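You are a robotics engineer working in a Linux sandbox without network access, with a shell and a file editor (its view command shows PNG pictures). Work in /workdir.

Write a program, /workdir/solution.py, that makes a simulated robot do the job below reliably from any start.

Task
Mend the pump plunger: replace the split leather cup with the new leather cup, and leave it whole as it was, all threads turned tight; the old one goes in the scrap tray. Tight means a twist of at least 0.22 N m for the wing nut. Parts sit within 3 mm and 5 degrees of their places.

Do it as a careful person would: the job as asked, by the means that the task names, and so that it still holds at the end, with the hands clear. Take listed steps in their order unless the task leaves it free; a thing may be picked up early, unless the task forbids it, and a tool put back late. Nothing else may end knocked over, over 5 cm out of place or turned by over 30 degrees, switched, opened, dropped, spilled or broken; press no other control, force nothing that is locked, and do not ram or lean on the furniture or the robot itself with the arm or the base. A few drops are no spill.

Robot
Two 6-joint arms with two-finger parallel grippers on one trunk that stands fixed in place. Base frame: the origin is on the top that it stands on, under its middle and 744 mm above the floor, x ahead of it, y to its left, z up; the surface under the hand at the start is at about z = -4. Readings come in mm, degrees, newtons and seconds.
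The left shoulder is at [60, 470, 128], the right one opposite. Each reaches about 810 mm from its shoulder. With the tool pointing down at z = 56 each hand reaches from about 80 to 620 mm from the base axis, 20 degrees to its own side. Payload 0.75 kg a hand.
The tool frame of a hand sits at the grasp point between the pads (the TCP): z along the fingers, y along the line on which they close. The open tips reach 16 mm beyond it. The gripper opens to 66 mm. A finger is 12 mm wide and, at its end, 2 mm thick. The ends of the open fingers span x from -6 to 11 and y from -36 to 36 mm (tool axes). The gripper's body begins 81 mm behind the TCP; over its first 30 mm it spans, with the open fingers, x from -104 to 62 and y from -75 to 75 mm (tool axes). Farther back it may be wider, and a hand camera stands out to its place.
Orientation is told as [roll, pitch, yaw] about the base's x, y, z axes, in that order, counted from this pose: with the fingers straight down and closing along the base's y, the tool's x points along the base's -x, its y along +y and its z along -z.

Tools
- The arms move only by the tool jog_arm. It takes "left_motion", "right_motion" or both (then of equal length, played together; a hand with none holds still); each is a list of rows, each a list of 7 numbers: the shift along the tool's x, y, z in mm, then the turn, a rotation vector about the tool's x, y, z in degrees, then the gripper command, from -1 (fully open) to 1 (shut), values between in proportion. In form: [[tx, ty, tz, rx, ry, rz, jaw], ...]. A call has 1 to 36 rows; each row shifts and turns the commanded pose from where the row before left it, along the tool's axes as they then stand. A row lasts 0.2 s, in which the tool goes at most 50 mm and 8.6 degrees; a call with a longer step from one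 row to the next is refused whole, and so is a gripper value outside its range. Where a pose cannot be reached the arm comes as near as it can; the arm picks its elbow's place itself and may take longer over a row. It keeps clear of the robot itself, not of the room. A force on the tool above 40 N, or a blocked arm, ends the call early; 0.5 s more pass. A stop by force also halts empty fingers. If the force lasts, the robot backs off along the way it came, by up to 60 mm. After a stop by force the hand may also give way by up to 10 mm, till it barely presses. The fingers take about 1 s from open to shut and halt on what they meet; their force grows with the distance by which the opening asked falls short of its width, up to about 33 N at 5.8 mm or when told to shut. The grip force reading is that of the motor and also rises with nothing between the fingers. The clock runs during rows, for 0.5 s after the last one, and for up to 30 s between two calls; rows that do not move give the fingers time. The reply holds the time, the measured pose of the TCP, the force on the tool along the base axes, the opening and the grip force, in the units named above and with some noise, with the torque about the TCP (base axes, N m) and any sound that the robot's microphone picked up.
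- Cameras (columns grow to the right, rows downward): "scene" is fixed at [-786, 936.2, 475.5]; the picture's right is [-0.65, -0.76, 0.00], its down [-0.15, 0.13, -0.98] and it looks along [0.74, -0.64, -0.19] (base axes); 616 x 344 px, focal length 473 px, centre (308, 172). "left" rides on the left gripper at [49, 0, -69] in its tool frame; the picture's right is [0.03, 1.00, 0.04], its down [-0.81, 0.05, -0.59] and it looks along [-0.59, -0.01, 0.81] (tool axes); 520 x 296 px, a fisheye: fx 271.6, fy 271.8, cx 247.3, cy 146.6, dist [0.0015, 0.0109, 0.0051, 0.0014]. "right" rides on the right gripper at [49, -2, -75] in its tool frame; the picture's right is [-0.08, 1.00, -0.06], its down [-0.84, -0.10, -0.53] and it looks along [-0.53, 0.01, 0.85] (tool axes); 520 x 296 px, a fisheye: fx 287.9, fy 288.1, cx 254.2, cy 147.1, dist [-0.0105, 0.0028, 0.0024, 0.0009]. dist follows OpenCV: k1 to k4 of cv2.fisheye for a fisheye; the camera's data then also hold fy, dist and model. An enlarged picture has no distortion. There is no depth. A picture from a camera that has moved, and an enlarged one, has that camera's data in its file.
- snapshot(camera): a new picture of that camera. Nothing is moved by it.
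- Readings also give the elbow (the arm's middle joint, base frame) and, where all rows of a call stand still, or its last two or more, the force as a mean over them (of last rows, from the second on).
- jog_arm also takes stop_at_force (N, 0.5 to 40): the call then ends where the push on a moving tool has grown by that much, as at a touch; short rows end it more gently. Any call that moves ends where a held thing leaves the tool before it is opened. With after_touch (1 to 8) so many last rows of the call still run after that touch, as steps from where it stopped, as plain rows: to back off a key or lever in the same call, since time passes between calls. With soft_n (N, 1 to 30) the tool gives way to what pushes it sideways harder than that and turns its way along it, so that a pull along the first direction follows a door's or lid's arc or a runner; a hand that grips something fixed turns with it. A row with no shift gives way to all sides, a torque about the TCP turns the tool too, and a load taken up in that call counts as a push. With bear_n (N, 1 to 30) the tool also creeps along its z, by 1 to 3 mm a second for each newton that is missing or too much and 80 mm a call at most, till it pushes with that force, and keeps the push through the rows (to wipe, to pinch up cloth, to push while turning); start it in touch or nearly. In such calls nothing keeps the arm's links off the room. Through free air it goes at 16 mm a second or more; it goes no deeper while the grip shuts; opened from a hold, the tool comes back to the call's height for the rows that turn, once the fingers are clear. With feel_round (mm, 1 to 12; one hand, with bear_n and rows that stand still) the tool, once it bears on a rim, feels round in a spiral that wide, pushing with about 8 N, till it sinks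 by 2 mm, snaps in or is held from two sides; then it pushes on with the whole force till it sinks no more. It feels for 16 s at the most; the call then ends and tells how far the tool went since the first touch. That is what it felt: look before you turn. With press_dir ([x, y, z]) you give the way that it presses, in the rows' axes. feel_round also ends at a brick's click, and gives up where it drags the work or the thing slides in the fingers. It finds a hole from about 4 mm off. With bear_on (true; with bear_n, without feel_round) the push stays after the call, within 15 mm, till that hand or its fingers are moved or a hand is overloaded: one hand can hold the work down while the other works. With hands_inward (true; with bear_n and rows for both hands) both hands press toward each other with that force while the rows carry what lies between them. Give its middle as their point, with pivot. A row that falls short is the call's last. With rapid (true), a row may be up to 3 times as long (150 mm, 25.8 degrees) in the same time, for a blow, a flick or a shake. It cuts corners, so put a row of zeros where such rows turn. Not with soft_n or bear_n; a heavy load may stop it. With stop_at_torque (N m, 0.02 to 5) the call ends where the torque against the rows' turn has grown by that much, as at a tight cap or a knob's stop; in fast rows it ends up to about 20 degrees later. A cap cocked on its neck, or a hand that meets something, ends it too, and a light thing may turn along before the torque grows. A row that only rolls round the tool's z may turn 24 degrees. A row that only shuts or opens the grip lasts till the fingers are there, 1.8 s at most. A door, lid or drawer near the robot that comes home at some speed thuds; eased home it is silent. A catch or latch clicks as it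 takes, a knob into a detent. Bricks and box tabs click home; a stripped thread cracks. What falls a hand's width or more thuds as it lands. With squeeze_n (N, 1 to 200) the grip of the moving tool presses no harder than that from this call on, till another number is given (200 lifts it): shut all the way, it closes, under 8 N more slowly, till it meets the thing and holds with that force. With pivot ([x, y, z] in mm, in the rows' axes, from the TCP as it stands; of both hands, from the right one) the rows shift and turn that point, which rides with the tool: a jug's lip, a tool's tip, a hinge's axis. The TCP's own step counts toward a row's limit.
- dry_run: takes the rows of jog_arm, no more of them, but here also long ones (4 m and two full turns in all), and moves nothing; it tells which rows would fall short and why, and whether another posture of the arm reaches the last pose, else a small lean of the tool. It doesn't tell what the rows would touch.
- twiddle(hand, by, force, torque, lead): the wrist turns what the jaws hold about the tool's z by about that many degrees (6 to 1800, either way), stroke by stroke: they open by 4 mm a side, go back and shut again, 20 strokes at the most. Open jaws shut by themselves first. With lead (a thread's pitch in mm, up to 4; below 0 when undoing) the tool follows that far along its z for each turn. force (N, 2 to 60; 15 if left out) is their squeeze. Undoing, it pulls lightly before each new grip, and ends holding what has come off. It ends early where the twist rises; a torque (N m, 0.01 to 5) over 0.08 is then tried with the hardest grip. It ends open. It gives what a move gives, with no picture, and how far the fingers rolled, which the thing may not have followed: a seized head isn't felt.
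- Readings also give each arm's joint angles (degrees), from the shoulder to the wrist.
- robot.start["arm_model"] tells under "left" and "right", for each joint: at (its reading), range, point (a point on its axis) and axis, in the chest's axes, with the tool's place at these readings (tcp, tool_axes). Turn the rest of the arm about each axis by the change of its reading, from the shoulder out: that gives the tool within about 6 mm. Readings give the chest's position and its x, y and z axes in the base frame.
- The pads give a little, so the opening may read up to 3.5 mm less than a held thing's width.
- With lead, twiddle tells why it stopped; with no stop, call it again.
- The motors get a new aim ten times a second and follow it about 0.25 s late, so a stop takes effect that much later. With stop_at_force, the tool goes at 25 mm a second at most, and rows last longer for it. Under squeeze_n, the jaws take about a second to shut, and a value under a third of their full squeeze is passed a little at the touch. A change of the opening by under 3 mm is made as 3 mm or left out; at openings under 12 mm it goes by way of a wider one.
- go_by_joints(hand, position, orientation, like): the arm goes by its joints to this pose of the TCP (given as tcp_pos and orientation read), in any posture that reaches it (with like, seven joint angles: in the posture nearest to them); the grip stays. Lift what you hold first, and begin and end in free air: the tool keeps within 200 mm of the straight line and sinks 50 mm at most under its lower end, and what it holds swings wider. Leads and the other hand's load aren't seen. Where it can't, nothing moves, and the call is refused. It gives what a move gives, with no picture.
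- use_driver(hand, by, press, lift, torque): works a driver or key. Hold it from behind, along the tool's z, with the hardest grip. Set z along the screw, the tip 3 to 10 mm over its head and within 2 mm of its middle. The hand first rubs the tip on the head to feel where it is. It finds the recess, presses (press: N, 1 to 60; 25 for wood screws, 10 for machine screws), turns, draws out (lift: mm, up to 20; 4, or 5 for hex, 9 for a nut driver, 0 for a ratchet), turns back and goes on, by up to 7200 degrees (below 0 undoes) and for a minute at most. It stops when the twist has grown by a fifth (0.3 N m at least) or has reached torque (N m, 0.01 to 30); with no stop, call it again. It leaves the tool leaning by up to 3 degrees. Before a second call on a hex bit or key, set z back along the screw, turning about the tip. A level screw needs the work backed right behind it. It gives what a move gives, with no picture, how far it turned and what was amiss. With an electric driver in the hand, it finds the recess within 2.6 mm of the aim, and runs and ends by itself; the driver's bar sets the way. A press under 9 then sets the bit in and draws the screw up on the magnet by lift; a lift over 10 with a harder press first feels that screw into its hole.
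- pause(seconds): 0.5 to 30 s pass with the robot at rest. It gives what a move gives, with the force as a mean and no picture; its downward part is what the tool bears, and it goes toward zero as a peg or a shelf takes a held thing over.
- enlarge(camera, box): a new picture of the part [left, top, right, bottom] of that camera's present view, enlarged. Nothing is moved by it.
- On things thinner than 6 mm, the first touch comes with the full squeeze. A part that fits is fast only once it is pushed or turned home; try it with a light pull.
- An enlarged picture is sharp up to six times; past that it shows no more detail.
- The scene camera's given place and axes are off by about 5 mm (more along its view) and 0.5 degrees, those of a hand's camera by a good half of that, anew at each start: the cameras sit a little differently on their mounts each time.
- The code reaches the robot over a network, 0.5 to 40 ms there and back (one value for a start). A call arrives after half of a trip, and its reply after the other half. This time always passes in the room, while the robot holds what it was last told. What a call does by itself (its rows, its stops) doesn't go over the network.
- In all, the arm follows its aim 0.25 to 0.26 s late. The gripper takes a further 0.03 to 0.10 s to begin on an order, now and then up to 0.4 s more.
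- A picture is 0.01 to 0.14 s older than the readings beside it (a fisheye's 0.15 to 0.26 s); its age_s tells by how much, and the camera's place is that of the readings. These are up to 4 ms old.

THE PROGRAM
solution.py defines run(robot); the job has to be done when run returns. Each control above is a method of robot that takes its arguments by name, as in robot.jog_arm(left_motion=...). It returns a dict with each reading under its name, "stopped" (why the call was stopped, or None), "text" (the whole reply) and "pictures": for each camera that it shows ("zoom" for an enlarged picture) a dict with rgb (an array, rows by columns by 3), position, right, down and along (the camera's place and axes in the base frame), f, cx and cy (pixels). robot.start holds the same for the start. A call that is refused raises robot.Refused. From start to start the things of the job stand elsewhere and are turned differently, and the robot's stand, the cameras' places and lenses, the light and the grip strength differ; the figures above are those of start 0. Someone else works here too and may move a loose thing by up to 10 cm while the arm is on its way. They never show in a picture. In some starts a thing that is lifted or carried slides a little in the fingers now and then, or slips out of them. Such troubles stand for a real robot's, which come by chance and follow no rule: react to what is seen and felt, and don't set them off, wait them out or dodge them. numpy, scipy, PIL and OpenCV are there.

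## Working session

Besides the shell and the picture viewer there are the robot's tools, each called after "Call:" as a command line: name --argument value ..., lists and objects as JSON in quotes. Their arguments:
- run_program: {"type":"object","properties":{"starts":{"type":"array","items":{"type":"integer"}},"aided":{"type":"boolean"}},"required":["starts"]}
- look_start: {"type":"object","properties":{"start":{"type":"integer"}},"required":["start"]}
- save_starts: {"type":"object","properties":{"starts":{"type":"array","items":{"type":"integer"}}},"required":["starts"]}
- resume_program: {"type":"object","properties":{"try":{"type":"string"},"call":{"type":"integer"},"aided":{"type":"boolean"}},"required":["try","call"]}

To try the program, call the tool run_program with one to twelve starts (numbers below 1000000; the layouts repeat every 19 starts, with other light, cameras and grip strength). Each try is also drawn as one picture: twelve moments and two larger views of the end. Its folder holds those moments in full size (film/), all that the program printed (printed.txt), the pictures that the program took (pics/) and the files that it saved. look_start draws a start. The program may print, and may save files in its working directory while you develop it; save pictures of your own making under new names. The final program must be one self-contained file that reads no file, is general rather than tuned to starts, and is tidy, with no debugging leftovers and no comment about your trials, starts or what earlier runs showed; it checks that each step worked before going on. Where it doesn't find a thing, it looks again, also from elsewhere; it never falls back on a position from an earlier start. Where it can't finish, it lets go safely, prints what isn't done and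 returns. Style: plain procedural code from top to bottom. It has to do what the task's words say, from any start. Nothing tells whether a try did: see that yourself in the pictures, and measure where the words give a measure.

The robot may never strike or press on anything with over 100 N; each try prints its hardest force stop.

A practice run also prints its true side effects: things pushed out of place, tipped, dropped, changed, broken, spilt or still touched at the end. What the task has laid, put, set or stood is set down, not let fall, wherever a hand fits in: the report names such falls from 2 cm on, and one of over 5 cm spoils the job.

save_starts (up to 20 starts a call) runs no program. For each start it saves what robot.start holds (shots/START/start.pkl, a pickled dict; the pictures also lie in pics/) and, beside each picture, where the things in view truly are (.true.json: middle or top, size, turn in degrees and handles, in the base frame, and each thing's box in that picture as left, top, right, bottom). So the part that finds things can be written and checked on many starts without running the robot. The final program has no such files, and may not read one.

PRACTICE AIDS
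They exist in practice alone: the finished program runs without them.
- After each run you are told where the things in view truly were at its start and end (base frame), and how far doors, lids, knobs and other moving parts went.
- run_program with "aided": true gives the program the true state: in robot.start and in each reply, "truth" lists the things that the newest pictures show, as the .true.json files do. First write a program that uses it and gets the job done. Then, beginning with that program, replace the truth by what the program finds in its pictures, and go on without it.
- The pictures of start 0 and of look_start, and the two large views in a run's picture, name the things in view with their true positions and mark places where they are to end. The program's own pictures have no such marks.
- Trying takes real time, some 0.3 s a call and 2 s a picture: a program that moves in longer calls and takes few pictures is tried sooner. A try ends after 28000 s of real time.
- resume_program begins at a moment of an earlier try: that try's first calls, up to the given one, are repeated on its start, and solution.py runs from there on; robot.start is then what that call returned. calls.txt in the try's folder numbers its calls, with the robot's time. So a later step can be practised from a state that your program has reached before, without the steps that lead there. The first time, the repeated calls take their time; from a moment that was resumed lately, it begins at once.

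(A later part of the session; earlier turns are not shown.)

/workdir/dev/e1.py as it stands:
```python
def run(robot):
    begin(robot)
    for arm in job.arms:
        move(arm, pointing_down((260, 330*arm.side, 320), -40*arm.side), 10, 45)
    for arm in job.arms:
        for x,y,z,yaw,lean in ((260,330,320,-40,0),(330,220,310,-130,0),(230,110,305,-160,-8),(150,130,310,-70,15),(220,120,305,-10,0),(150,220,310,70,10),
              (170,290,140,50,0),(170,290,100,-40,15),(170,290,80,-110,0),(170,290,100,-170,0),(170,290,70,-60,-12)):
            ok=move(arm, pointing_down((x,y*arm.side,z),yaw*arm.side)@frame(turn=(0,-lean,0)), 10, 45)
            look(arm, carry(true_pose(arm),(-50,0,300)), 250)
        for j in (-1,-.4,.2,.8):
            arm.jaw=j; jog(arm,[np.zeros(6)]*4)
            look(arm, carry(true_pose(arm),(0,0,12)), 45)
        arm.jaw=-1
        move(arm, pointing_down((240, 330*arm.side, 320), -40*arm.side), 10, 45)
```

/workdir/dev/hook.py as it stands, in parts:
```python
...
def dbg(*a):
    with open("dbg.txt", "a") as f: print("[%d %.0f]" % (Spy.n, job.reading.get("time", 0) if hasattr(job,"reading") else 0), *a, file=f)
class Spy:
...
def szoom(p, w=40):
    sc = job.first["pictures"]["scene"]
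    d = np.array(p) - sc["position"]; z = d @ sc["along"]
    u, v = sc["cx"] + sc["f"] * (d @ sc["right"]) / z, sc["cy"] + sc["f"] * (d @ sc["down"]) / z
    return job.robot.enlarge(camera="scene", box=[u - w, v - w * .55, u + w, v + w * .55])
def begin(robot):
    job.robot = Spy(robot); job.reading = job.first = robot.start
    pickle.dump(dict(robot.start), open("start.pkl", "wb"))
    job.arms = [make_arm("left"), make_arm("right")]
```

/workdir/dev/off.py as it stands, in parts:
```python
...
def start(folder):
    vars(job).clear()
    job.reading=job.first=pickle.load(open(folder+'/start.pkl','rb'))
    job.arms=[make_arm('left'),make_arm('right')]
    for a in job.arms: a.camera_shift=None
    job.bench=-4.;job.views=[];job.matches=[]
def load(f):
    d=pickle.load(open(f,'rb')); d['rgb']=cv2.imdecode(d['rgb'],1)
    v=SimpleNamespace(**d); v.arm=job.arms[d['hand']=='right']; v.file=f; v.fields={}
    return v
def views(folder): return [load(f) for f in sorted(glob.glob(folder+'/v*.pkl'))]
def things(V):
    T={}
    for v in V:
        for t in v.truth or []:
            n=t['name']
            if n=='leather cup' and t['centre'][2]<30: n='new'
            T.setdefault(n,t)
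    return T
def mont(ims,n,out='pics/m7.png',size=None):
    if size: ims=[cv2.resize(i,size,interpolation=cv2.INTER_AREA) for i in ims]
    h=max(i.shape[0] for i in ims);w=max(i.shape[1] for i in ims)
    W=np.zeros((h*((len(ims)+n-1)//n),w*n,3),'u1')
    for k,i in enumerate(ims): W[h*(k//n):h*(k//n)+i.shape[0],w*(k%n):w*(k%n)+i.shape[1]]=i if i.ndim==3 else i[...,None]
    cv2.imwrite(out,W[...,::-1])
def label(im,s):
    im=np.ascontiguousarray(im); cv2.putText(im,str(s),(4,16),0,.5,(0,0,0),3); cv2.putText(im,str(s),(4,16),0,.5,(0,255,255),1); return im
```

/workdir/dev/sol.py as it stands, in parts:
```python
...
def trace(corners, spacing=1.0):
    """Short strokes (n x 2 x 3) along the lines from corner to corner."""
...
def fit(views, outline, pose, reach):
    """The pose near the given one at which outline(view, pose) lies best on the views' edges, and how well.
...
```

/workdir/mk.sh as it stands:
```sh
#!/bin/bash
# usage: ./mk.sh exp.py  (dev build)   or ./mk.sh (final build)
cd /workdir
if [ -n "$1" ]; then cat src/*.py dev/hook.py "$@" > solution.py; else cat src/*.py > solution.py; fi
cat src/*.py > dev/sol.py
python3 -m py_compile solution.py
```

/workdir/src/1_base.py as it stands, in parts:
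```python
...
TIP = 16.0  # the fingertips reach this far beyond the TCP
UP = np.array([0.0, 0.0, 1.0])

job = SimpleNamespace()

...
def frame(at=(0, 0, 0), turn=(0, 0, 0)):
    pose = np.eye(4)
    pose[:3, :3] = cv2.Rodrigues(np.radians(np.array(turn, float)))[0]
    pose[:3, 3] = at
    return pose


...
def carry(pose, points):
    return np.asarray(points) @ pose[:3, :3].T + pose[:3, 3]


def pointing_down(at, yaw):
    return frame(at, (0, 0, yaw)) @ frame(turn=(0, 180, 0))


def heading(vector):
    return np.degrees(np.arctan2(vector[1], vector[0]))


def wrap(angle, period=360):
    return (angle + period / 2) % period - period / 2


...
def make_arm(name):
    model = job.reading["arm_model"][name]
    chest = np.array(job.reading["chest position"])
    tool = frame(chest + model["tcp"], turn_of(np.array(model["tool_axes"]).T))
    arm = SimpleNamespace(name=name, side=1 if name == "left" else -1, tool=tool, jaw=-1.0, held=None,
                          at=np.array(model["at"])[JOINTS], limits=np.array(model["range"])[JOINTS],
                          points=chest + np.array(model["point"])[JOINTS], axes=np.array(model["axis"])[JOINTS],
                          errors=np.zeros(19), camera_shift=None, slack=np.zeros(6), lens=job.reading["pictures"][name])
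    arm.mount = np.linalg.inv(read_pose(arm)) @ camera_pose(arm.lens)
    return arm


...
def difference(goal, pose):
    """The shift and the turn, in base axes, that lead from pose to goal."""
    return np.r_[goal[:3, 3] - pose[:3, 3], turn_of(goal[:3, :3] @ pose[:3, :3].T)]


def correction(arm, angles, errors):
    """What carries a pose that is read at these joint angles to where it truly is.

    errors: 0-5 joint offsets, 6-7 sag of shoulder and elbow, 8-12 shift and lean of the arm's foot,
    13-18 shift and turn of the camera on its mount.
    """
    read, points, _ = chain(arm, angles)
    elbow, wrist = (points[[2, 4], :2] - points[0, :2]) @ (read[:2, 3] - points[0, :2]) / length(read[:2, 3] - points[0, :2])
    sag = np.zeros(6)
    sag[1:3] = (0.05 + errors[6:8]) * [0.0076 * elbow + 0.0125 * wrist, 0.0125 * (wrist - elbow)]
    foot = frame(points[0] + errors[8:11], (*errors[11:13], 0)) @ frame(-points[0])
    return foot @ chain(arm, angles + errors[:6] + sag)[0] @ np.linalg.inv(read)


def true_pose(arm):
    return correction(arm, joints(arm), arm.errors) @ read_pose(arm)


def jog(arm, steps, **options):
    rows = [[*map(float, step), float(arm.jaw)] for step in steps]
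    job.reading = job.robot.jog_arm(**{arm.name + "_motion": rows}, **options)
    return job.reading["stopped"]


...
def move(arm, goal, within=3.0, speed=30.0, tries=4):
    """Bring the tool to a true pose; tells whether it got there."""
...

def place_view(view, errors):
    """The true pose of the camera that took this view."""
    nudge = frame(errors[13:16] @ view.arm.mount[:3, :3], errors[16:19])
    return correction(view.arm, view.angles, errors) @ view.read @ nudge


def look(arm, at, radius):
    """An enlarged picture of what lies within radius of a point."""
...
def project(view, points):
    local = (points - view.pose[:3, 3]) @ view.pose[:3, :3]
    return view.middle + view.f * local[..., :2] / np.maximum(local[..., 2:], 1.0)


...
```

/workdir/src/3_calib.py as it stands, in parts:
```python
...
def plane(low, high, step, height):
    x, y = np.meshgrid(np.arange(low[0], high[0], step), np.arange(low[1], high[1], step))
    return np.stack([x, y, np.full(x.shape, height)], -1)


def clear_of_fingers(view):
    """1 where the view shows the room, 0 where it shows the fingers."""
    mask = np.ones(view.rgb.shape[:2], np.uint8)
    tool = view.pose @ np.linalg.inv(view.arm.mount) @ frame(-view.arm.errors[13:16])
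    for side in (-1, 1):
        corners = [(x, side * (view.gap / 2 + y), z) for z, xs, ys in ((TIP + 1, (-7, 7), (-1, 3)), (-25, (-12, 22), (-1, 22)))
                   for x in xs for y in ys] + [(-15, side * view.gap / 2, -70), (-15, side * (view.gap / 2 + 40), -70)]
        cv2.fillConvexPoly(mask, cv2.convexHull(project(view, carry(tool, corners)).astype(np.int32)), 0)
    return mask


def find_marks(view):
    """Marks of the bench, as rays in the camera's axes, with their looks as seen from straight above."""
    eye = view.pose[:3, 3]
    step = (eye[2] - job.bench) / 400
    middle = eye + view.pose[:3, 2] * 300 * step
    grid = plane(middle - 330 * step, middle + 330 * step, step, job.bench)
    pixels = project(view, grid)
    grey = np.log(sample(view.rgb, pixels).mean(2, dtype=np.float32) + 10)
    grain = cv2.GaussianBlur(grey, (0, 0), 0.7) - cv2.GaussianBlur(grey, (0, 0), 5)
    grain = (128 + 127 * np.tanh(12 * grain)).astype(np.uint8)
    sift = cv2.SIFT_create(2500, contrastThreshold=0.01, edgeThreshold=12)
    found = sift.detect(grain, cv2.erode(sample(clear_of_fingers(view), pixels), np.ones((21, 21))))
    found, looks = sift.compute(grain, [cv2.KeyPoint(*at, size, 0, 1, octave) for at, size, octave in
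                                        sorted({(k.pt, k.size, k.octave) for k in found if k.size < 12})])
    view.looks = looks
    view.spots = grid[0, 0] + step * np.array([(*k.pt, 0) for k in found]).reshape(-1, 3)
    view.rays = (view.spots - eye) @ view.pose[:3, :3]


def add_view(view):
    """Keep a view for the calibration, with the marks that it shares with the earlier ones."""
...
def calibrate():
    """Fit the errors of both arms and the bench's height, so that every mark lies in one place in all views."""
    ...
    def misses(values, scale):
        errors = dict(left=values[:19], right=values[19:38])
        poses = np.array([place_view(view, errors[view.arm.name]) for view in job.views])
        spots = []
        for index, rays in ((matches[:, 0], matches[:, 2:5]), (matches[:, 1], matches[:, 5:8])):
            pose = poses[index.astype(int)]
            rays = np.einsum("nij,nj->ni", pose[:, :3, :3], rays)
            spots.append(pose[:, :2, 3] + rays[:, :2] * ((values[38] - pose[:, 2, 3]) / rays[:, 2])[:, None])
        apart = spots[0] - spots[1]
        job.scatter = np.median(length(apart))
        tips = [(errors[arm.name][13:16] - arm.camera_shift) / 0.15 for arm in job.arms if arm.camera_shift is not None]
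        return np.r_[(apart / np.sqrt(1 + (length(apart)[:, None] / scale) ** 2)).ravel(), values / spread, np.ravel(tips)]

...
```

```bash
cd /workdir && python3 - <<'E'
s=open('src/1_base.py').read()
s=s.replace("camera_shift=None, ","")
s=s.replace('''def place_view(view, errors):
    """The true pose of the camera that took this view."""
    nudge = frame(errors[13:16] @ view.arm.mount[:3, :3], errors[16:19])
    return correction(view.arm, view.angles, errors) @ view.read @ nudge
''','''def mount_error(arm, errors):
    return frame(errors[13:16] @ arm.mount[:3, :3], errors[16:19])


def place_view(view, errors):
    """The true pose of the camera that took this view."""
    return correction(view.arm, view.angles, errors) @ view.read @ mount_error(view.arm, errors)


def tool_of(view):
    return view.pose @ np.linalg.inv(view.arm.mount @ mount_error(view.arm, view.arm.errors))
''')
open('src/1_base.py','w').write(s)
s=open('src/3_calib.py').read()
a=s.index('def clear_of_fingers'); b=s.index('def find_marks')
s=s[:a]+'''def clear_of_fingers(view):
    """1 where the view shows the room, 0 where it shows the fingers."""
    mask = np.ones(view.rgb.shape[:2], np.uint8)
    for side in (-1, 1):
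        corners = np.r_[FINGER, [(-16, 3.8, -34), (20, 21, -34), (-20, 0, -60), (-20, 40, -60)]]
        corners = project(view, carry(tool_of(view), (corners + [0, view.gap / 2 - 0.5, 0]) * [1, side, 1]))
        cv2.fillConvexPoly(mask, cv2.convexHull(corners.astype(np.int32)), 0)
    return mask


def finger_outline(view, pose):
    return np.concatenate([trace((FINGER + [0, view.gap / 2, 0]) * [1, side, 1], 0.7) for side in (-1, 1)])


def find_fingertips(arm):
    """Where the middle between the fingertips lies in the axes of the hand's camera; None if they are not seen."""
    view = look(arm, carry(true_pose(arm), TIP * UP), 45)
    pose, score = fit([view], finger_outline, tool_of(view), [14, 14, 14, 0, 0, 2])
    return carry(np.linalg.inv(view.pose) @ pose, TIP * UP) if score > 0.5 else None


'''+s[b:]
s=s.replace('''[(errors[arm.name][13:16] - arm.camera_shift) / 0.15 for arm in job.arms if arm.camera_shift is not None]''','''[(carry(arm.mount @ mount_error(arm, errors[arm.name]), arm.tips) - TIP * UP) / 0.05 for arm in job.arms]''')
s=s.replace('''    step = (eye[2] - job.bench) / 400
    middle = eye + view.pose[:3, 2] * 300 * step
    grid = plane(middle - 330 * step, middle + 330 * step, step, job.bench)
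''','''    height, step = eye[2] - job.bench, 0.9
    middle = eye + view.pose[:3, 2] * 0.75 * height
    grid = plane(middle - 0.8 * height, middle + 0.8 * height, step, job.bench)
''')
open('src/3_calib.py','w').write(s)
s=open('src/1_base.py').read()
s=s.replace('''UP = np.array([0.0, 0.0, 1.0])
''','''UP = np.array([0.0, 0.0, 1.0])
FINGER = np.array([(-9.1, 2.0, -9), (-1.9, 0.1, TIP), (8.4, 0.1, TIP), (8.4, 1.6, TIP), (12.8, 9.4, -4)])  # outline when shut
''')
open('src/1_base.py','w').write(s)
s=open('dev/off.py').read()
s=s.replace("    for a in job.arms: a.camera_shift=None\n","")
open('dev/off.py','w').write(s)
E
./mk.sh dev/e1.py
cat > dev/t3.py <<'E'
from off import *
out={}
for f in sorted(glob.glob('runs/010_*'))[int(sys.argv[1])::2]:
  res=[]
  for sel in (range(11),[0,1,2,3,4,5,7,8],range(6)):
    start(f); V=views(f); T=things(V); t=time.time()
    for a,v in zip(job.arms,(V[12],V[27])):
        sol.look=lambda *k: v
        a.tips=find_fingertips(a)
    for v in [V[i+k] for k in(0,15) for i in sel]: add_view(v)
    t1=time.time()
    try: calibrate()
    except Stuck as e: print(e)
    m=np.array(job.matches); cnt=np.bincount(m[:,:2].astype(int).ravel())
    if not res:
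        pickle.dump(([a.errors for a in job.arms],job.bench),open(f+'/cal.pkl','wb')); ref=[place_view(v,v.arm.errors) for v in V]; print(f,cnt,'%.1f %.1f'%(t1-t,time.time()-t1))
    d=np.array([difference(place_view(v,v.arm.errors),r) for v,r in zip(V,ref)]); 
    res.append(1)
    print('   scatter %.2f'%job.scatter,'bench err %.1f'%(job.bench-T['new']['foot_top_z'][0]),abs(d).max(0),[a.errors[6:8].round(3) for a in job.arms])
E
export OMP_NUM_THREADS=1; (python3 dev/t3.py 0 > /tmp/a0 & python3 dev/t3.py 1 > /tmp/a1; wait); cat /tmp/a0 /tmp/a1
```

```text
runs/010_start23 [ 93 211 194 214 181  19 272 260 284 268 215 157 216 302 325 225  93 221 174 179 187 124] 5.9 4.3
   scatter 0.77 bench err -0.5 [0. 0. 0. 0. 0. 0.] [array([-0.03,  0.01]), array([-0.02, -0.01])]
   scatter 0.85 bench err -1.6 [1.16 1.2  2.09 0.09 0.16 0.04] [array([-0.03,  0.01]), array([-0.03,  0.01])]
   scatter 0.88 bench err -2.7 [1.2  2.27 3.21 0.11 0.14 0.07] [array([-0.02,  0.  ]), array([-0.03,  0.01])]
runs/010_start27 [622 786 865 770 713 608 514 543 347 416 303 802 847 855 767 939 757 559 588 556 531 502] 6.3 3.9
   scatter 0.52 bench err 0.1 [0. 0. 0. 0. 0. 0.] [array([-0.04, -0.01]), array([-0.03,  0.  ])]
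   scatter 0.52 bench err 0.0 [0.19 0.32 0.1  0.03 0.04 0.02] [array([-0.04,  0.  ]), array([-0.04,  0.02])]
   scatter 0.50 bench err 1.5 [0.82 1.38 2.13 0.06 0.08 0.06] [array([-0.04,  0.  ]), array([-0.05, -0.  ])]
runs/010_start32 [543 548 349 501 525 513 454 422 431 464 361 606 652 635 423 595 565 532 553 439 471 410] 5.4 4.1
   scatter 0.66 bench err 0.7 [0. 0. 0. 0. 0. 0.] [array([-0.  , -0.02]), array([-0.06, -0.03])]
   scatter 0.68 bench err 0.9 [0.31 0.2  0.19 0.03 0.03 0.02] [array([-0.  , -0.01]), array([-0.05, -0.01])]
   scatter 0.70 bench err 1.4 [0.66 1.18 1.14 0.16 0.06 0.04] [array([-0.02, -0.  ]), array([-0.05, -0.  ])]
runs/010_start34 [509 700 621 730 705 536 483 333 267 345 165 508 605 512 605 572 459 291 233 193 192 108] 5.8 3.1
   scatter 0.68 bench err 1.1 [0. 0. 0. 0. 0. 0.] [array([-0.06, -0.01]), array([-0.04, -0.03])]
   scatter 0.67 bench err 1.6 [0.41 0.29 0.41 0.03 0.05 0.01] [array([-0.06, -0.  ]), array([-0.04, -0.01])]
   scatter 0.65 bench err 3.9 [1.11 2.26 2.75 0.06 0.08 0.05] [array([-0.06, -0.  ]), array([-0.05, -0.01])]
runs/010_start36 [491 631 575 685 486 514 385 456 183 250 127 268 267 393 443 351 219 264 139  95 122 106] 5.6 3.5
   scatter 0.56 bench err 0.5 [0. 0. 0. 0. 0. 0.] [array([-0.04, -0.04]), array([-0.01,  0.  ])]
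   scatter 0.54 bench err 0.7 [0.35 0.25 0.14 0.04 0.04 0.02] [array([-0.03, -0.01]), array([-0.  , -0.01])]
   scatter 0.53 bench err 0.9 [0.42 0.67 0.7  0.03 0.08 0.06] [array([-0.03,  0.  ]), array([-0.01,  0.  ])]
runs/010_start26 [468 471 554 568 553 486 428 361 273 300 321 558 533 596 524 614 391 426 370 365 397 273] 5.9 3.0
   scatter 0.64 bench err 0.3 [0. 0. 0. 0. 0. 0.] [array([0.01, 0.03]), array([-0.02,  0.02])]
   scatter 0.64 bench err 0.8 [0.29 0.27 0.52 0.03 0.03 0.01] [array([0.01, 0.01]), array([-0.02,  0.01])]
   scatter 0.65 bench err 1.5 [1.02 0.57 0.72 0.08 0.08 0.05] [array([0.01, 0.  ]), array([-0.01, -0.01])]
runs/010_start31 [634 772 763 809 596 574 508 519 381 394 292 507 546 648 675 625 516 530 511 358 346 224] 5.6 3.7
   scatter 0.58 bench err 0.5 [0. 0. 0. 0. 0. 0.] [array([-0.02, -0.06]), array([-0.02, -0.04])]
   scatter 0.54 bench err -0.1 [0.7  0.42 0.31 0.04 0.05 0.02] [array([-0.03, -0.03]), array([-0.04, -0.01])]
   scatter 0.51 bench err -1.0 [1.2  1.22 1.07 0.07 0.08 0.04] [array([-0.04, -0.01]), array([-0.04, -0.  ])]
runs/010_start33 [493 559 595 660 605 546 485 445 323 330 248 522 641 707 626 723 492 518 527 342 433 292] 6.0 2.9
   scatter 0.54 bench err 0.2 [0. 0. 0. 0. 0. 0.] [array([-0.03, -0.01]), array([-0.03, -0.01])]
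   scatter 0.53 bench err 0.2 [0.23 0.37 0.18 0.04 0.02 0.02] [array([-0.04,  0.  ]), array([-0.04, -0.01])]
   scatter 0.54 bench err 1.7 [1.1  1.72 1.67 0.08 0.1  0.09] [array([-0.03, -0.  ]), array([-0.04, -0.01])]
runs/010_start35 [193 313 248 342 263 125 162 116  52  85  44 356 534 549 435 495 354 282 123  27  97  43] 5.7 4.1
   scatter 0.63 bench err 1.5 [0. 0. 0. 0. 0. 0.] [array([ 0.01, -0.  ]), array([-0.04, -0.01])]
   scatter 0.62 bench err 1.7 [0.16 0.35 0.2  0.04 0.03 0.02] [array([ 0.02, -0.  ]), array([-0.05, -0.  ])]
   scatter 0.62 bench err 1.9 [0.28 0.29 0.33 0.02 0.03 0.03] [array([ 0.02, -0.  ]), array([-0.04, -0.  ])]
runs/010_start37 [679 899 868 829 760 673 561 620 499 521 365 664 824 719 758 728 678 553 576 363 496 397] 5.9 3.1
   scatter 0.57 bench err 0.3 [0. 0. 0. 0. 0. 0.] [array([-0.03, -0.01]), array([-0., -0.])]
   scatter 0.59 bench err 0.5 [0.18 0.16 0.33 0.03 0.03 0.01] [array([-0.03,  0.01]), array([-0.01,  0.01])]
   scatter 0.60 bench err 1.6 [1.09 1.22 1.09 0.08 0.12 0.07] [array([-0.03,  0.  ]), array([ 0.01, -0.  ])]
```

```bash
cd /workdir && sed -i 's/(0.05 + errors\[6:8\])/(0.03 + errors[6:8])/' src/1_base.py && cat > dev/lay.py <<'E'
import json,glob,numpy as np,cv2
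def layout(s):
    T={}
    for f in glob.glob(f'shots/{s}/pics/*.true.json')+glob.glob(f'shots/{s}/*.true.json'):
        d=json.load(open(f))
        for t in (d if isinstance(d,list) else d.get('things',[])):
            n=t['name']
            if n=='leather cup' and t['centre'][2]<30: n='new'
            T.setdefault(n,t)
    return T
if __name__=='__main__':
  ims=[]
  for s in range(19):
    T=layout(s); im=np.full((330,270,3),255,'u1'); P=lambda p:(int(90+p[0]*.28),int(165-p[1]*.28))
    for n,t in T.items():
        if 'centre' not in t: continue
        c=t['centre']; col={'scrap tray':(0,0,255),'new':(0,150,255),'plunger leaflet':(150,150,150)}.get(n,(0,120,0))
        b=cv2.boxPoints((tuple(c[:2]),tuple(t['size'][:2]),t['yaw'])); cv2.polylines(im,[np.array([P(p) for p in b])],True,col,1)
    for sd in(1,-1): cv2.circle(im,P((60,470*sd)),int(570*.28),(255,180,180),1); cv2.circle(im,P((60,470*sd)),20,(0,0,0),1)
    cv2.circle(im,P((0,0)),14,(0,0,0),1); sp=T.get('split leather cup',{}).get('centre',[0,0,0])
    cv2.circle(im,P(sp),int(65*.28),(0,120,0),1)
    cv2.putText(im,'%d %s'%(s,'low' if sp[2]<T['brass follower']['centre'][2]-25 else 'up'),(2,14),0,.5,(0,0,0)); ims.append(im)
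    print(s,[ (n[:5],T[n]['centre'][:2]) for n in('wing nut','new','scrap tray') if n in T],[n for n in T if n not in('wing nut','new','scrap tray','scrap','plunger leaflet','leather cup','split leather cup','brass follower','steel collar','brass spacer')])
  ims.append(ims[0]*0)
  cv2.imwrite('pics/m7.png',np.vstack([np.hstack(ims[i:i+5]) for i in range(0,20,5)]))
E
python3 dev/lay.py
```

```text
0 [('wing ', [207.0, -36.0]), ('new', [121.0, 128.0]), ('scrap', [156.0, -165.0])] []
1 [('wing ', [222.0, -11.0]), ('new', [229.0, 146.0]), ('scrap', [128.0, -164.0])] []
2 [('wing ', [273.0, 59.0]), ('new', [244.0, 164.0]), ('scrap', [338.0, -215.0])] []
3 [('wing ', [155.0, -121.0]), ('new', [293.0, -157.0])] []
4 [('wing ', [306.0, 42.0]), ('new', [263.0, 216.0]), ('scrap', [253.0, -218.0])] []
5 [('wing ', [139.0, -55.0]), ('new', [259.0, -151.0])] []
6 [('wing ', [167.0, -2.0]), ('new', [215.0, -165.0]), ('scrap', [160.0, 170.0])] []
7 [('wing ', [295.0, 11.0]), ('new', [356.0, 128.0]), ('scrap', [250.0, -158.0])] []
8 [('wing ', [276.0, 25.0]), ('new', [286.0, 231.0]), ('scrap', [253.0, -235.0])] []
9 [('wing ', [218.0, 74.0]), ('new', [244.0, 192.0]), ('scrap', [158.0, -166.0])] []
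10 [('wing ', [180.0, 42.0]), ('new', [270.0, 193.0]), ('scrap', [96.0, -214.0])] []
11 [('wing ', [265.0, 163.0]), ('new', [183.0, 56.0])] []
12 [('wing ', [261.0, 8.0]), ('new', [304.0, 105.0]), ('scrap', [158.0, -144.0])] []
13 [('wing ', [120.0, 89.0]), ('new', [18.0, 181.0]), ('scrap', [164.0, -215.0])] ['shed mug']
14 [('wing ', [261.0, 42.0]), ('new', [311.0, 125.0]), ('scrap', [127.0, -130.0])] []
15 [('wing ', [108.0, -71.0]), ('new', [9.0, -146.0])] []
16 [('wing ', [244.0, 147.0]), ('new', [142.0, 113.0])] []
17 [('wing ', [246.0, 51.0]), ('new', [170.0, 154.0])] []
18 [('wing ', [266.0, 39.0]), ('new', [317.0, 176.0]), ('scrap', [141.0, -131.0])] []
```

View /workdir/pics/m7.png

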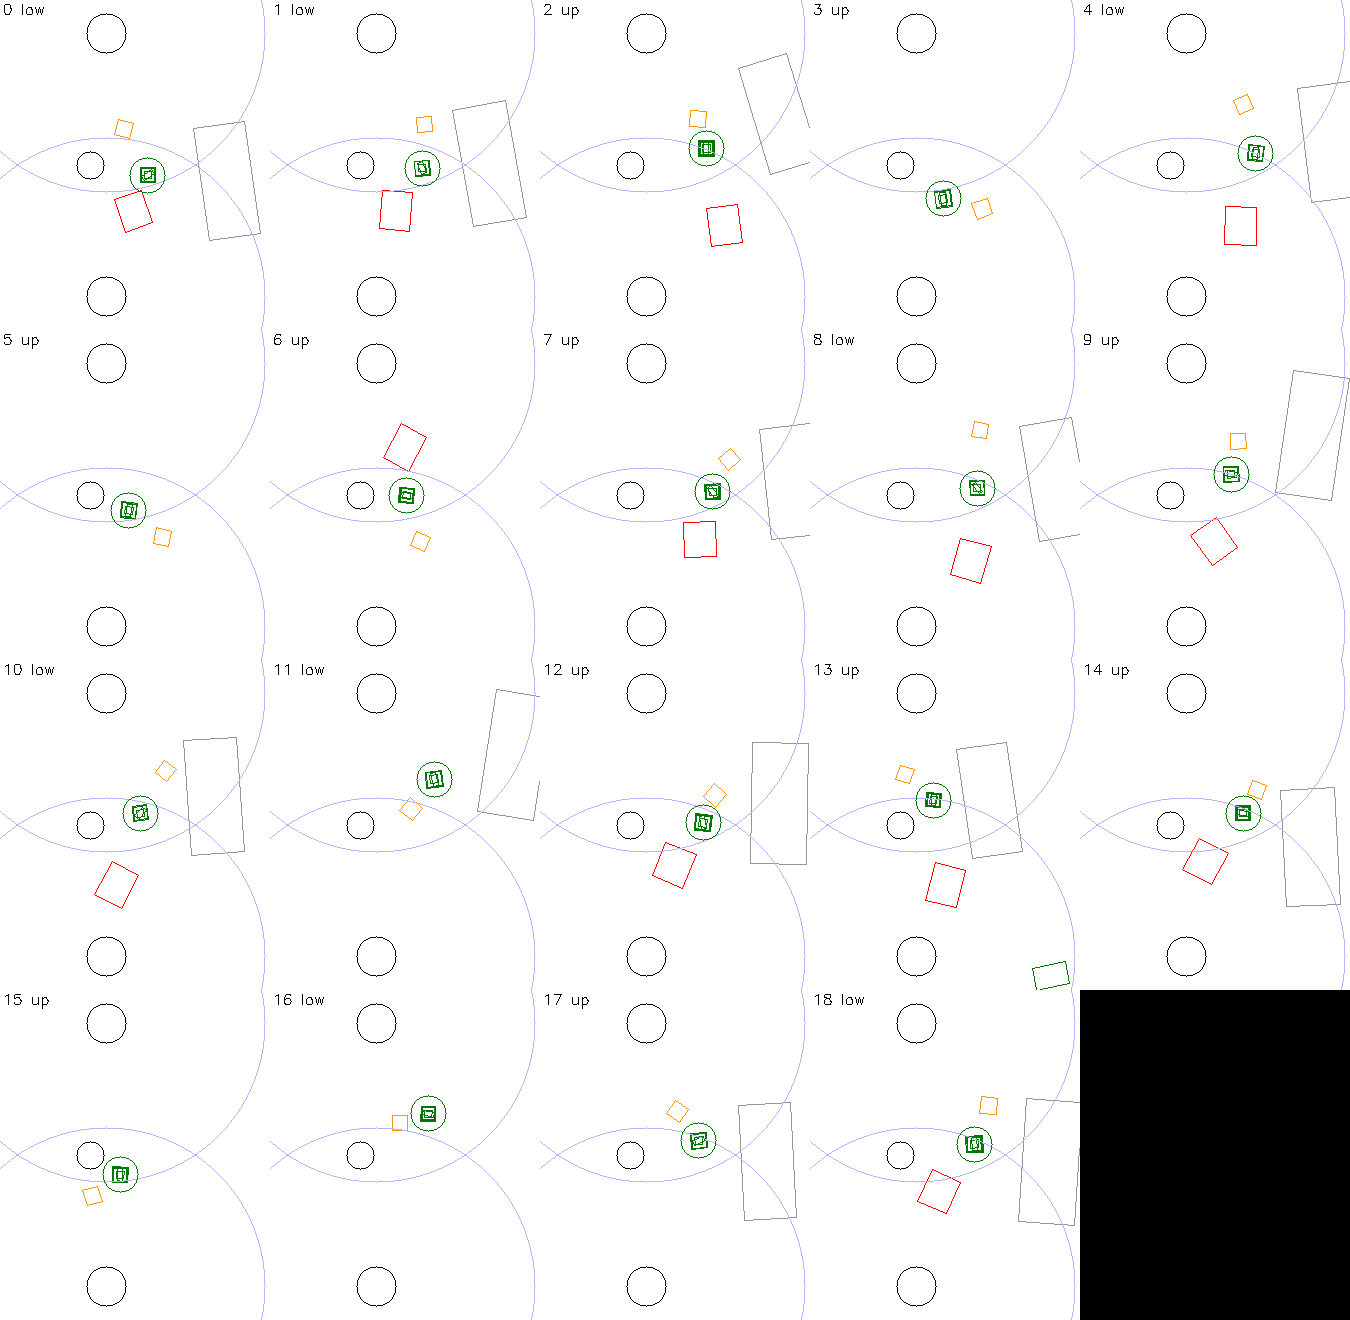

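```bash
cd /workdir && cat > src/4_survey.py <<'E'

# ---------------------------------------------------------------- looking round

def leaning(at, yaw, lean):
    return pointing_down(at, yaw) @ frame(turn=(0, -lean, 0))


def park(arm):
    move(arm, pointing_down((260, 330 * arm.side, 320), -40 * arm.side), 10, 45)


def sweep(arm, stations):
    for x, y, z, yaw, lean in stations:
        move(arm, leaning((x, y * arm.side, z), yaw * arm.side, lean), 10, 45)
        add_view(look(arm, carry(true_pose(arm), (-50, 0, 300)), 250))


def survey():
    job.bench, job.views, job.matches = -4.0, [], []
    for arm in job.arms:
        park(arm)
    for arm in job.arms:
        sweep(arm, [(260, 330, 320, -40, 0), (330, 220, 310, -130, 0), (230, 110, 305, -160, -8), (150, 130, 310, -70, 15),
                    (220, 120, 305, -10, 0), (150, 220, 310, 70, 10)])
        sweep(arm, [(170, 290, 140, 50, 0), (170, 290, 100, -40, 15), (170, 290, 80, -110, 0), (170, 290, 100, -170, 0),
                    (170, 290, 75, -60, -12)])
        arm.jaw = -0.4
        jog(arm, [np.zeros(6)] * 4)
        arm.tips = find_fingertips(arm)
        arm.jaw = -1
        park(arm)
    calibrate()

E
cat >> dev/hook.py <<'E'
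def save_state(name):
    d = {k: v for k, v in vars(job).items() if k not in ("robot",)}
    for v in job.views: v.fields = {}
    pickle.dump((d, Spy.n, Spy.truth), open("state_%s.pkl" % name, "wb")); dbg("STATE", name, Spy.n)
def load_state(robot, f):
    d, n, t = pickle.load(open(f, "rb")); vars(job).update(d); job.robot = Spy(robot); Spy.n = n; Spy.truth = t
    pickle.dump(dict(job.first), open("start.pkl", "wb"))
SEEN = {}
def all_truth():
    import glob
    T = {}
    for f in sorted(glob.glob("v*.pkl")):
        for t in pickle.load(open(f, "rb"))["truth"] or []:
            n = t["name"]
            if n == "leather cup" and t["centre"][2] < 30: n = "new"
            T.setdefault(n, t)
    return T
E
cat > dev/e2.py <<'E'
def run(robot):
    begin(robot); survey(); T = job.T = all_truth(); save_state("survey")
    nut = np.array(T["wing nut"]["centre"]); arm = job.arms[int(nut[1] < 0)]; other = job.arms[int(nut[1] >= 0)]
    print(job.bench, T["new"]["foot_top_z"], nut)
    h = heading(nut - arm.points[0]); y0 = h + wrap(T["wing nut"]["yaw"] + 90 - h, 180)
    move(arm, pointing_down(nut + 90 * UP, h), 3)
    for dz, yaw in ((60, h - 120), (60, h), (60, h + 120), (35, h + 90), (35, h - 90), (35, y0), (12, y0)):
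        move(arm, pointing_down(nut + dz * UP, yaw), 1.5)
        look(arm, nut - 25 * UP, 50)
        if dz == 35: szoom(nut + 130 * UP, 110)
    look(arm, nut, 28)
    move(arm, pointing_down(nut + 90 * UP, y0), 3); park(arm)
    h = heading(nut - other.points[0]); d = np.array([np.cos(np.radians(h)), np.sin(np.radians(h)), 0])
    for back, dz, yaw, lean in ((70, 30, h, 25), (70, -10, h, 45)):
        move(other, leaning(nut - back * d + dz * UP, yaw, lean), 3)
        look(other, nut - 30 * UP, 52)
    look(other, nut, 28)
E
./mk.sh dev/e2.py
```

```text
(no output)
```

Call:
run_program --starts '[20,21,25,29,34]' --aided true

```text
start 20: the program ran to its end; ended at 138 s after 85 calls; force stops 0; side effects: none; picture: runs/011_start20/film.png
truly, at the start (base frame, mm): leather cup middle [229.0, 146.0, 7.0], turned -176.0 degrees; leather cup middle [222.0, -11.0, 114.0], turned -86.0 degrees; brass follower middle [222.0, -11.0, 129.0], turned -86.0 degrees; steel collar middle [222.0, -11.0, 141.0], turned -86.0 degrees; wing nut middle [222.0, -11.0, 158.0], turned -70.0 degrees; split leather cup middle [222.0, -11.0, 92.0], turned -86.0 degrees; scrap top [128.0, -164.0, 3.0], turned -95.0 degrees; plunger leaflet middle [463.0, 5.0, 132.0], turned -80.0 degrees; scrap tray middle [128.0, -164.0, 11.0], turned -95.0 degrees
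truly, at the end (base frame, mm): leather cup middle [229.0, 146.0, 7.0], turned -176.0 degrees; leather cup middle [222.0, -11.0, 114.0], turned -86.0 degrees; brass follower middle [222.0, -11.0, 129.0], turned -86.0 degrees; steel collar middle [222.0, -11.0, 141.0], turned -86.0 degrees; wing nut middle [222.0, -11.0, 158.0], turned -70.0 degrees; split leather cup middle [222.0, -11.0, 92.0], turned -86.0 degrees; scrap top [128.0, -164.0, 3.0], turned -95.0 degrees; plunger leaflet middle [463.0, 5.0, 132.0], turned -80.0 degrees; scrap tray middle [128.0, -164.0, 11.0], turned -95.0 degrees
0.44334460547690424 [-1.0, 15.0] [222. -11. 158.]

start 21: the program ran to its end; ended at 155 s after 96 calls; force stops 0; side effects: none; picture: runs/011_start21/film.png
truly, at the start (base frame, mm): leather cup middle [273.0, 59.0, 88.0], turned -90.0 degrees; leather cup middle [244.0, 164.0, -1.0], turned 86.0 degrees; brass follower middle [273.0, 59.0, 127.0], turned -90.0 degrees; steel collar middle [273.0, 59.0, 139.0], turned -90.0 degrees; wing nut middle [273.0, 59.0, 156.0], turned -90.0 degrees; split leather cup middle [273.0, 59.0, 110.0], turned -90.0 degrees; scrap top [338.0, -215.0, -5.0], turned -83.0 degrees; scrap tray middle [338.0, -215.0, 3.0], turned -83.0 degrees; plunger leaflet middle [531.0, 182.0, 116.0], turned -73.0 degrees
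truly, at the end (base frame, mm): leather cup middle [273.0, 59.0, 88.0], turned -90.0 degrees; brass spacer middle [273.0, 59.0, 105.0], turned -90.0 degrees; leather cup middle [244.0, 164.0, -1.0], turned 86.0 degrees; brass follower middle [273.0, 59.0, 127.0], turned -90.0 degrees; steel collar middle [273.0, 59.0, 139.0], turned -90.0 degrees; wing nut middle [273.0, 59.0, 156.0], turned -90.0 degrees; split leather cup middle [273.0, 59.0, 110.0], turned -90.0 degrees; scrap top [338.0, -215.0, -5.0], turned -83.0 degrees; scrap tray middle [338.0, -215.0, 3.0], turned -83.0 degrees; plunger leaflet middle [531.0, 182.0, 116.0], turned -73.0 degrees
-10.335591783566638 [-10.0, 7.0] [273.  59. 156.]

start 25: the program ran to its end; ended at 154 s after 97 calls; force stops 0; side effects: none; picture: runs/011_start25/film.png
truly, at the start (base frame, mm): leather cup middle [167.0, -2.0, 88.0], turned 85.0 degrees; leather cup middle [215.0, -165.0, 3.0], turned 67.0 degrees; brass follower middle [167.0, -2.0, 125.0], turned 85.0 degrees; steel collar middle [167.0, -2.0, 137.0], turned 85.0 degrees; wing nut middle [167.0, -2.0, 156.0], turned 176.0 degrees; split leather cup middle [167.0, -2.0, 110.0], turned 85.0 degrees; scrap top [160.0, 170.0, -1.0], turned 62.0 degrees; scrap tray middle [160.0, 170.0, 8.0], turned 62.0 degrees
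truly, at the end (base frame, mm): leather cup middle [167.0, -2.0, 88.0], turned 85.0 degrees; leather cup middle [215.0, -165.0, 3.0], turned 67.0 degrees; brass follower middle [167.0, -2.0, 125.0], turned 85.0 degrees; steel collar middle [167.0, -2.0, 137.0], turned 85.0 degrees; wing nut middle [167.0, -2.0, 156.0], turned 176.0 degrees; split leather cup middle [167.0, -2.0, 110.0], turned 85.0 degrees; scrap top [160.0, 170.0, -1.0], turned 62.0 degrees; scrap tray middle [160.0, 170.0, 8.0], turned 62.0 degrees; plunger leaflet middle [-198.0, 17.0, 132.0], turned 77.0 degrees
-4.159205120278072 [-5.0, 11.0] [167.  -2. 156.]

start 29: the program ran to its end; ended at 158 s after 98 calls; force stops 0; side effects: none; picture: runs/011_start29/film.png
truly, at the start (base frame, mm): leather cup middle [270.0, 193.0, 0.0], turned 141.0 degrees; brass spacer middle [180.0, 42.0, 99.0], turned -83.0 degrees; leather cup middle [180.0, 42.0, 103.0], turned -83.0 degrees; brass follower middle [180.0, 42.0, 118.0], turned -83.0 degrees; steel collar middle [180.0, 42.0, 130.0], turned -83.0 degrees; wing nut middle [180.0, 42.0, 146.0], turned 46.0 degrees; split leather cup middle [180.0, 42.0, 83.0], turned -83.0 degrees; scrap top [96.0, -214.0, -4.0], turned -118.0 degrees; plunger leaflet middle [443.0, 103.0, 122.0], turned -86.0 degrees; scrap tray middle [96.0, -214.0, 5.0], turned -118.0 degrees
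truly, at the end (base frame, mm): leather cup middle [270.0, 193.0, 0.0], turned 141.0 degrees; brass spacer middle [180.0, 42.0, 99.0], turned -83.0 degrees; leather cup middle [180.0, 42.0, 103.0], turned -83.0 degrees; brass follower middle [180.0, 42.0, 118.0], turned -83.0 degrees; steel collar middle [180.0, 42.0, 130.0], turned -83.0 degrees; wing nut middle [180.0, 42.0, 146.0], turned 46.0 degrees; split leather cup middle [180.0, 42.0, 83.0], turned -83.0 degrees; scrap tray middle [96.0, -214.0, 5.0], turned -118.0 degrees; plunger leaflet middle [443.0, 103.0, 122.0], turned -86.0 degrees
-8.010875745595442 [-8.0, 7.0] [180.  42. 146.]

start 34: the program ran to its end; ended at 140 s after 101 calls; force stops 0; side effects: none; picture: runs/011_start34/film.png
truly, at the start (base frame, mm): leather cup middle [108.0, -71.0, 93.0], turned 89.0 degrees; leather cup middle [9.0, -146.0, 4.0], turned 107.0 degrees; brass follower middle [108.0, -71.0, 131.0], turned 89.0 degrees; steel collar middle [108.0, -71.0, 144.0], turned 89.0 degrees; wing nut middle [108.0, -71.0, 160.0], turned 89.0 degrees; split leather cup middle [108.0, -71.0, 115.0], turned 89.0 degrees; scrap top [193.0, 135.0, 1.0], turned 100.0 degrees
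truly, at the end (base frame, mm): leather cup middle [108.0, -71.0, 93.0], turned 89.0 degrees; leather cup middle [9.0, -146.0, 4.0], turned 107.0 degrees; brass follower middle [108.0, -71.0, 131.0], turned 89.0 degrees; steel collar middle [108.0, -71.0, 144.0], turned 89.0 degrees; wing nut middle [108.0, -71.0, 160.0], turned 89.0 degrees; split leather cup middle [108.0, -71.0, 115.0], turned 89.0 degrees; scrap top [193.0, 135.0, 1.0], turned 100.0 degrees; scrap tray middle [193.0, 135.0, 9.0], turned 100.0 degrees; plunger leaflet middle [-176.0, -15.0, 130.0], turned 86.0 degrees
-3.084044326010175 [-4.0, 12.0] [108. -71. 160.]
```

```bash
cd /workdir && grep -h "ODD\|STATE" runs/011_*/dbg.txt | cut -c1-300; cat > dev/t4.py <<'E'
from off import *
f='runs/011_start21'; start(f); V=views(f)[24:]
ims=[label(v.rgb,v.n) for v in V]
sc=[cv2.imread(p)[...,::-1] for p in sorted(glob.glob(f+'/pics/*zoom.png'))]; sc=[s for s in sc if s.shape[1]!=520]
ims=[ims[i] for i in(1,3,6,7,8,9,10)]+[cv2.resize(np.vstack(sc[:2]),(470,520))]
mont(ims,4)
E
python3 dev/t4.py
```

```text
[50 84] STATE survey 50
[50 84] STATE survey 50
[51 86] STATE survey 51
[70 120] ODD ['right hand out of reach, approached as far as the arm can: row 14 (row 14: joint 6 at its end (1 is at the shoulder); short by 1.0 mm and 7.0 degrees)']
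[71 123] ODD ['right hand out of reach, approached as far as the arm can: row 1 (row 1: joint 6 at its end (1 is at the shoulder); short by 1.0 mm and 6.0 degrees)']
[72 124] ODD ['right hand out of reach, approached as far as the arm can: row 1 (row 1: joint 6 at its end (1 is at the shoulder); short by 1.0 mm and 6.0 degrees)']
[73 124] ODD ['right hand out of reach, approached as far as the arm can: row 1 (row 1: joint 6 at its end (1 is at the shoulder); short by 1.0 mm and 6.0 degrees)']
[50 85] STATE survey 50
[50 83] STATE survey 50
[67 113] ODD ['right hand out of reach, approached as far as the arm can: row 14 (row 14: joint 6 at its end (1 is at the shoulder); short by 1.0 mm and 7.0 degrees)']
[68 117] ODD ['right hand out of reach, approached as far as the arm can: row 1 (row 1: joint 6 at its end (1 is at the shoulder); short by 2.0 mm and 7.0 degrees)']
[69 117] ODD ['right hand out of reach, approached as far as the arm can: row 1 (row 1: joint 6 at its end (1 is at the shoulder); short by 1.0 mm and 6.0 degrees)']
[70 118] ODD ['right hand out of reach, approached as far as the arm can: row 2 (row 2: joint 6 at its end (1 is at the shoulder); short by 1.0 mm and 6.0 degrees)']
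[73 119] ODD ['right hand out of reach, approached as far as the arm can: row 2 (row 2: joint 6 at its end (1 is at the shoulder); short by 1.0 mm and 6.0 degrees)']
[74 120] ODD ['right hand out of reach, approached as far as the arm can: row 1 (row 1: joint 6 at its end (1 is at the shoulder); short by 2.0 mm and 6.0 degrees)']
[75 121] ODD ['right hand out of reach, approached as far as the arm can: row 1 (row 1: joint 6 at its end (1 is at the shoulder); short by 2.0 mm and 7.0 degrees)']
[76 121] ODD ['right hand out of reach, approached as far as the arm can: row 1 (row 1: joint 6 at its end (1 is at the shoulder); short by 1.0 mm and 7.0 degrees)']
[79 122] ODD ['right hand out of reach, approached as far as the arm can: row 1 (row 1: joint 6 at its end (1 is at the shoulder); short by 2.0 mm and 7.0 degrees)']
[80 123] ODD ['right hand out of reach, approached as far as the arm can: row 1 (row 1: joint 6 at its end (1 is at the shoulder); short by 2.0 mm and 7.0 degrees)']
[81 124] ODD ['right hand out of reach, approached as far as the arm can: row 1 (row 1: joint 6 at its end (1 is at the shoulder); short by 2.0 mm and 7.0 degrees)']
[82 124] ODD ['right hand out of reach, approached as far as the arm can: row 1 (row 1: joint 6 at its end (1 is at the shoulder); short by 2.0 mm and 7.0 degrees)']
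[85 125] ODD ['right hand out of reach, approached as far as the arm can: row 2 (row 2: joint 6 at its end (1 is at the shoulder); short by 4.0 mm and 7.0 degrees)']
[86 126] ODD ['right hand out of reach, approached as far as the arm can: row 1 (row 1: joint 6 at its end (1 is at the shoulder); short by 4.0 mm and 7.0 degrees)']
[87 127] ODD ['right hand out of reach, approached as far as the arm can: row 1 (row 1: joint 6 at its end (1 is at the shoulder); short by 4.0 mm and 7.0 degrees)']
[88 128] ODD ['right hand out of reach, approached as far as the arm can: row 1 (row 1: joint 6 at its end (1 is at the shoulder); short by 5.0 mm and 7.0 degrees)']
[89 128] ODD ['right hand out of reach, approached as far as the arm can: row 2 (row 2: joint 6 at its end (1 is at the shoulder); short by 16.0 mm and 7.0 degrees)']
[90 129] ODD ['right hand out of reach, approached as far as the arm can: row 1 (row 1: joint 6 at its end (1 is at the shoulder); short by 16.0 mm and 7.0 degrees)']
[91 130] ODD ['right hand out of reach, approached as far as the arm can: row 1 (row 1: joint 6 at its end (1 is at the shoulder); short by 16.0 mm and 7.0 degrees)']
[92 131] ODD ['right hand out of reach, approached as far as the arm can: row 1 (row 1: joint 6 at its end (1 is at the shoulder); short by 17.0 mm and 7.0 degrees)']
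[93 132] ODD ['left hand out of reach, approached as far as the arm can: row 14 (row 14: the arm would meet the other arm; short by 22.0 mm and 3.0 degrees)']
[94 135] ODD ['left hand out of reach, approached as far as the arm can: row 1 (row 1: the arm would meet the other arm; short by 4.0 mm and 0.0 degrees)']
[95 136] ODD ['left hand out of reach, approached as far as the arm can: row 1 (row 1: the arm would meet the other arm; short by 25.0 mm and 5.0 degrees)']
[96 136] ODD ['left hand out of reach, approached as far as the arm can: row 1 (row 1: the arm would meet the other arm; short by 26.0 mm and 5.0 degrees)']
```

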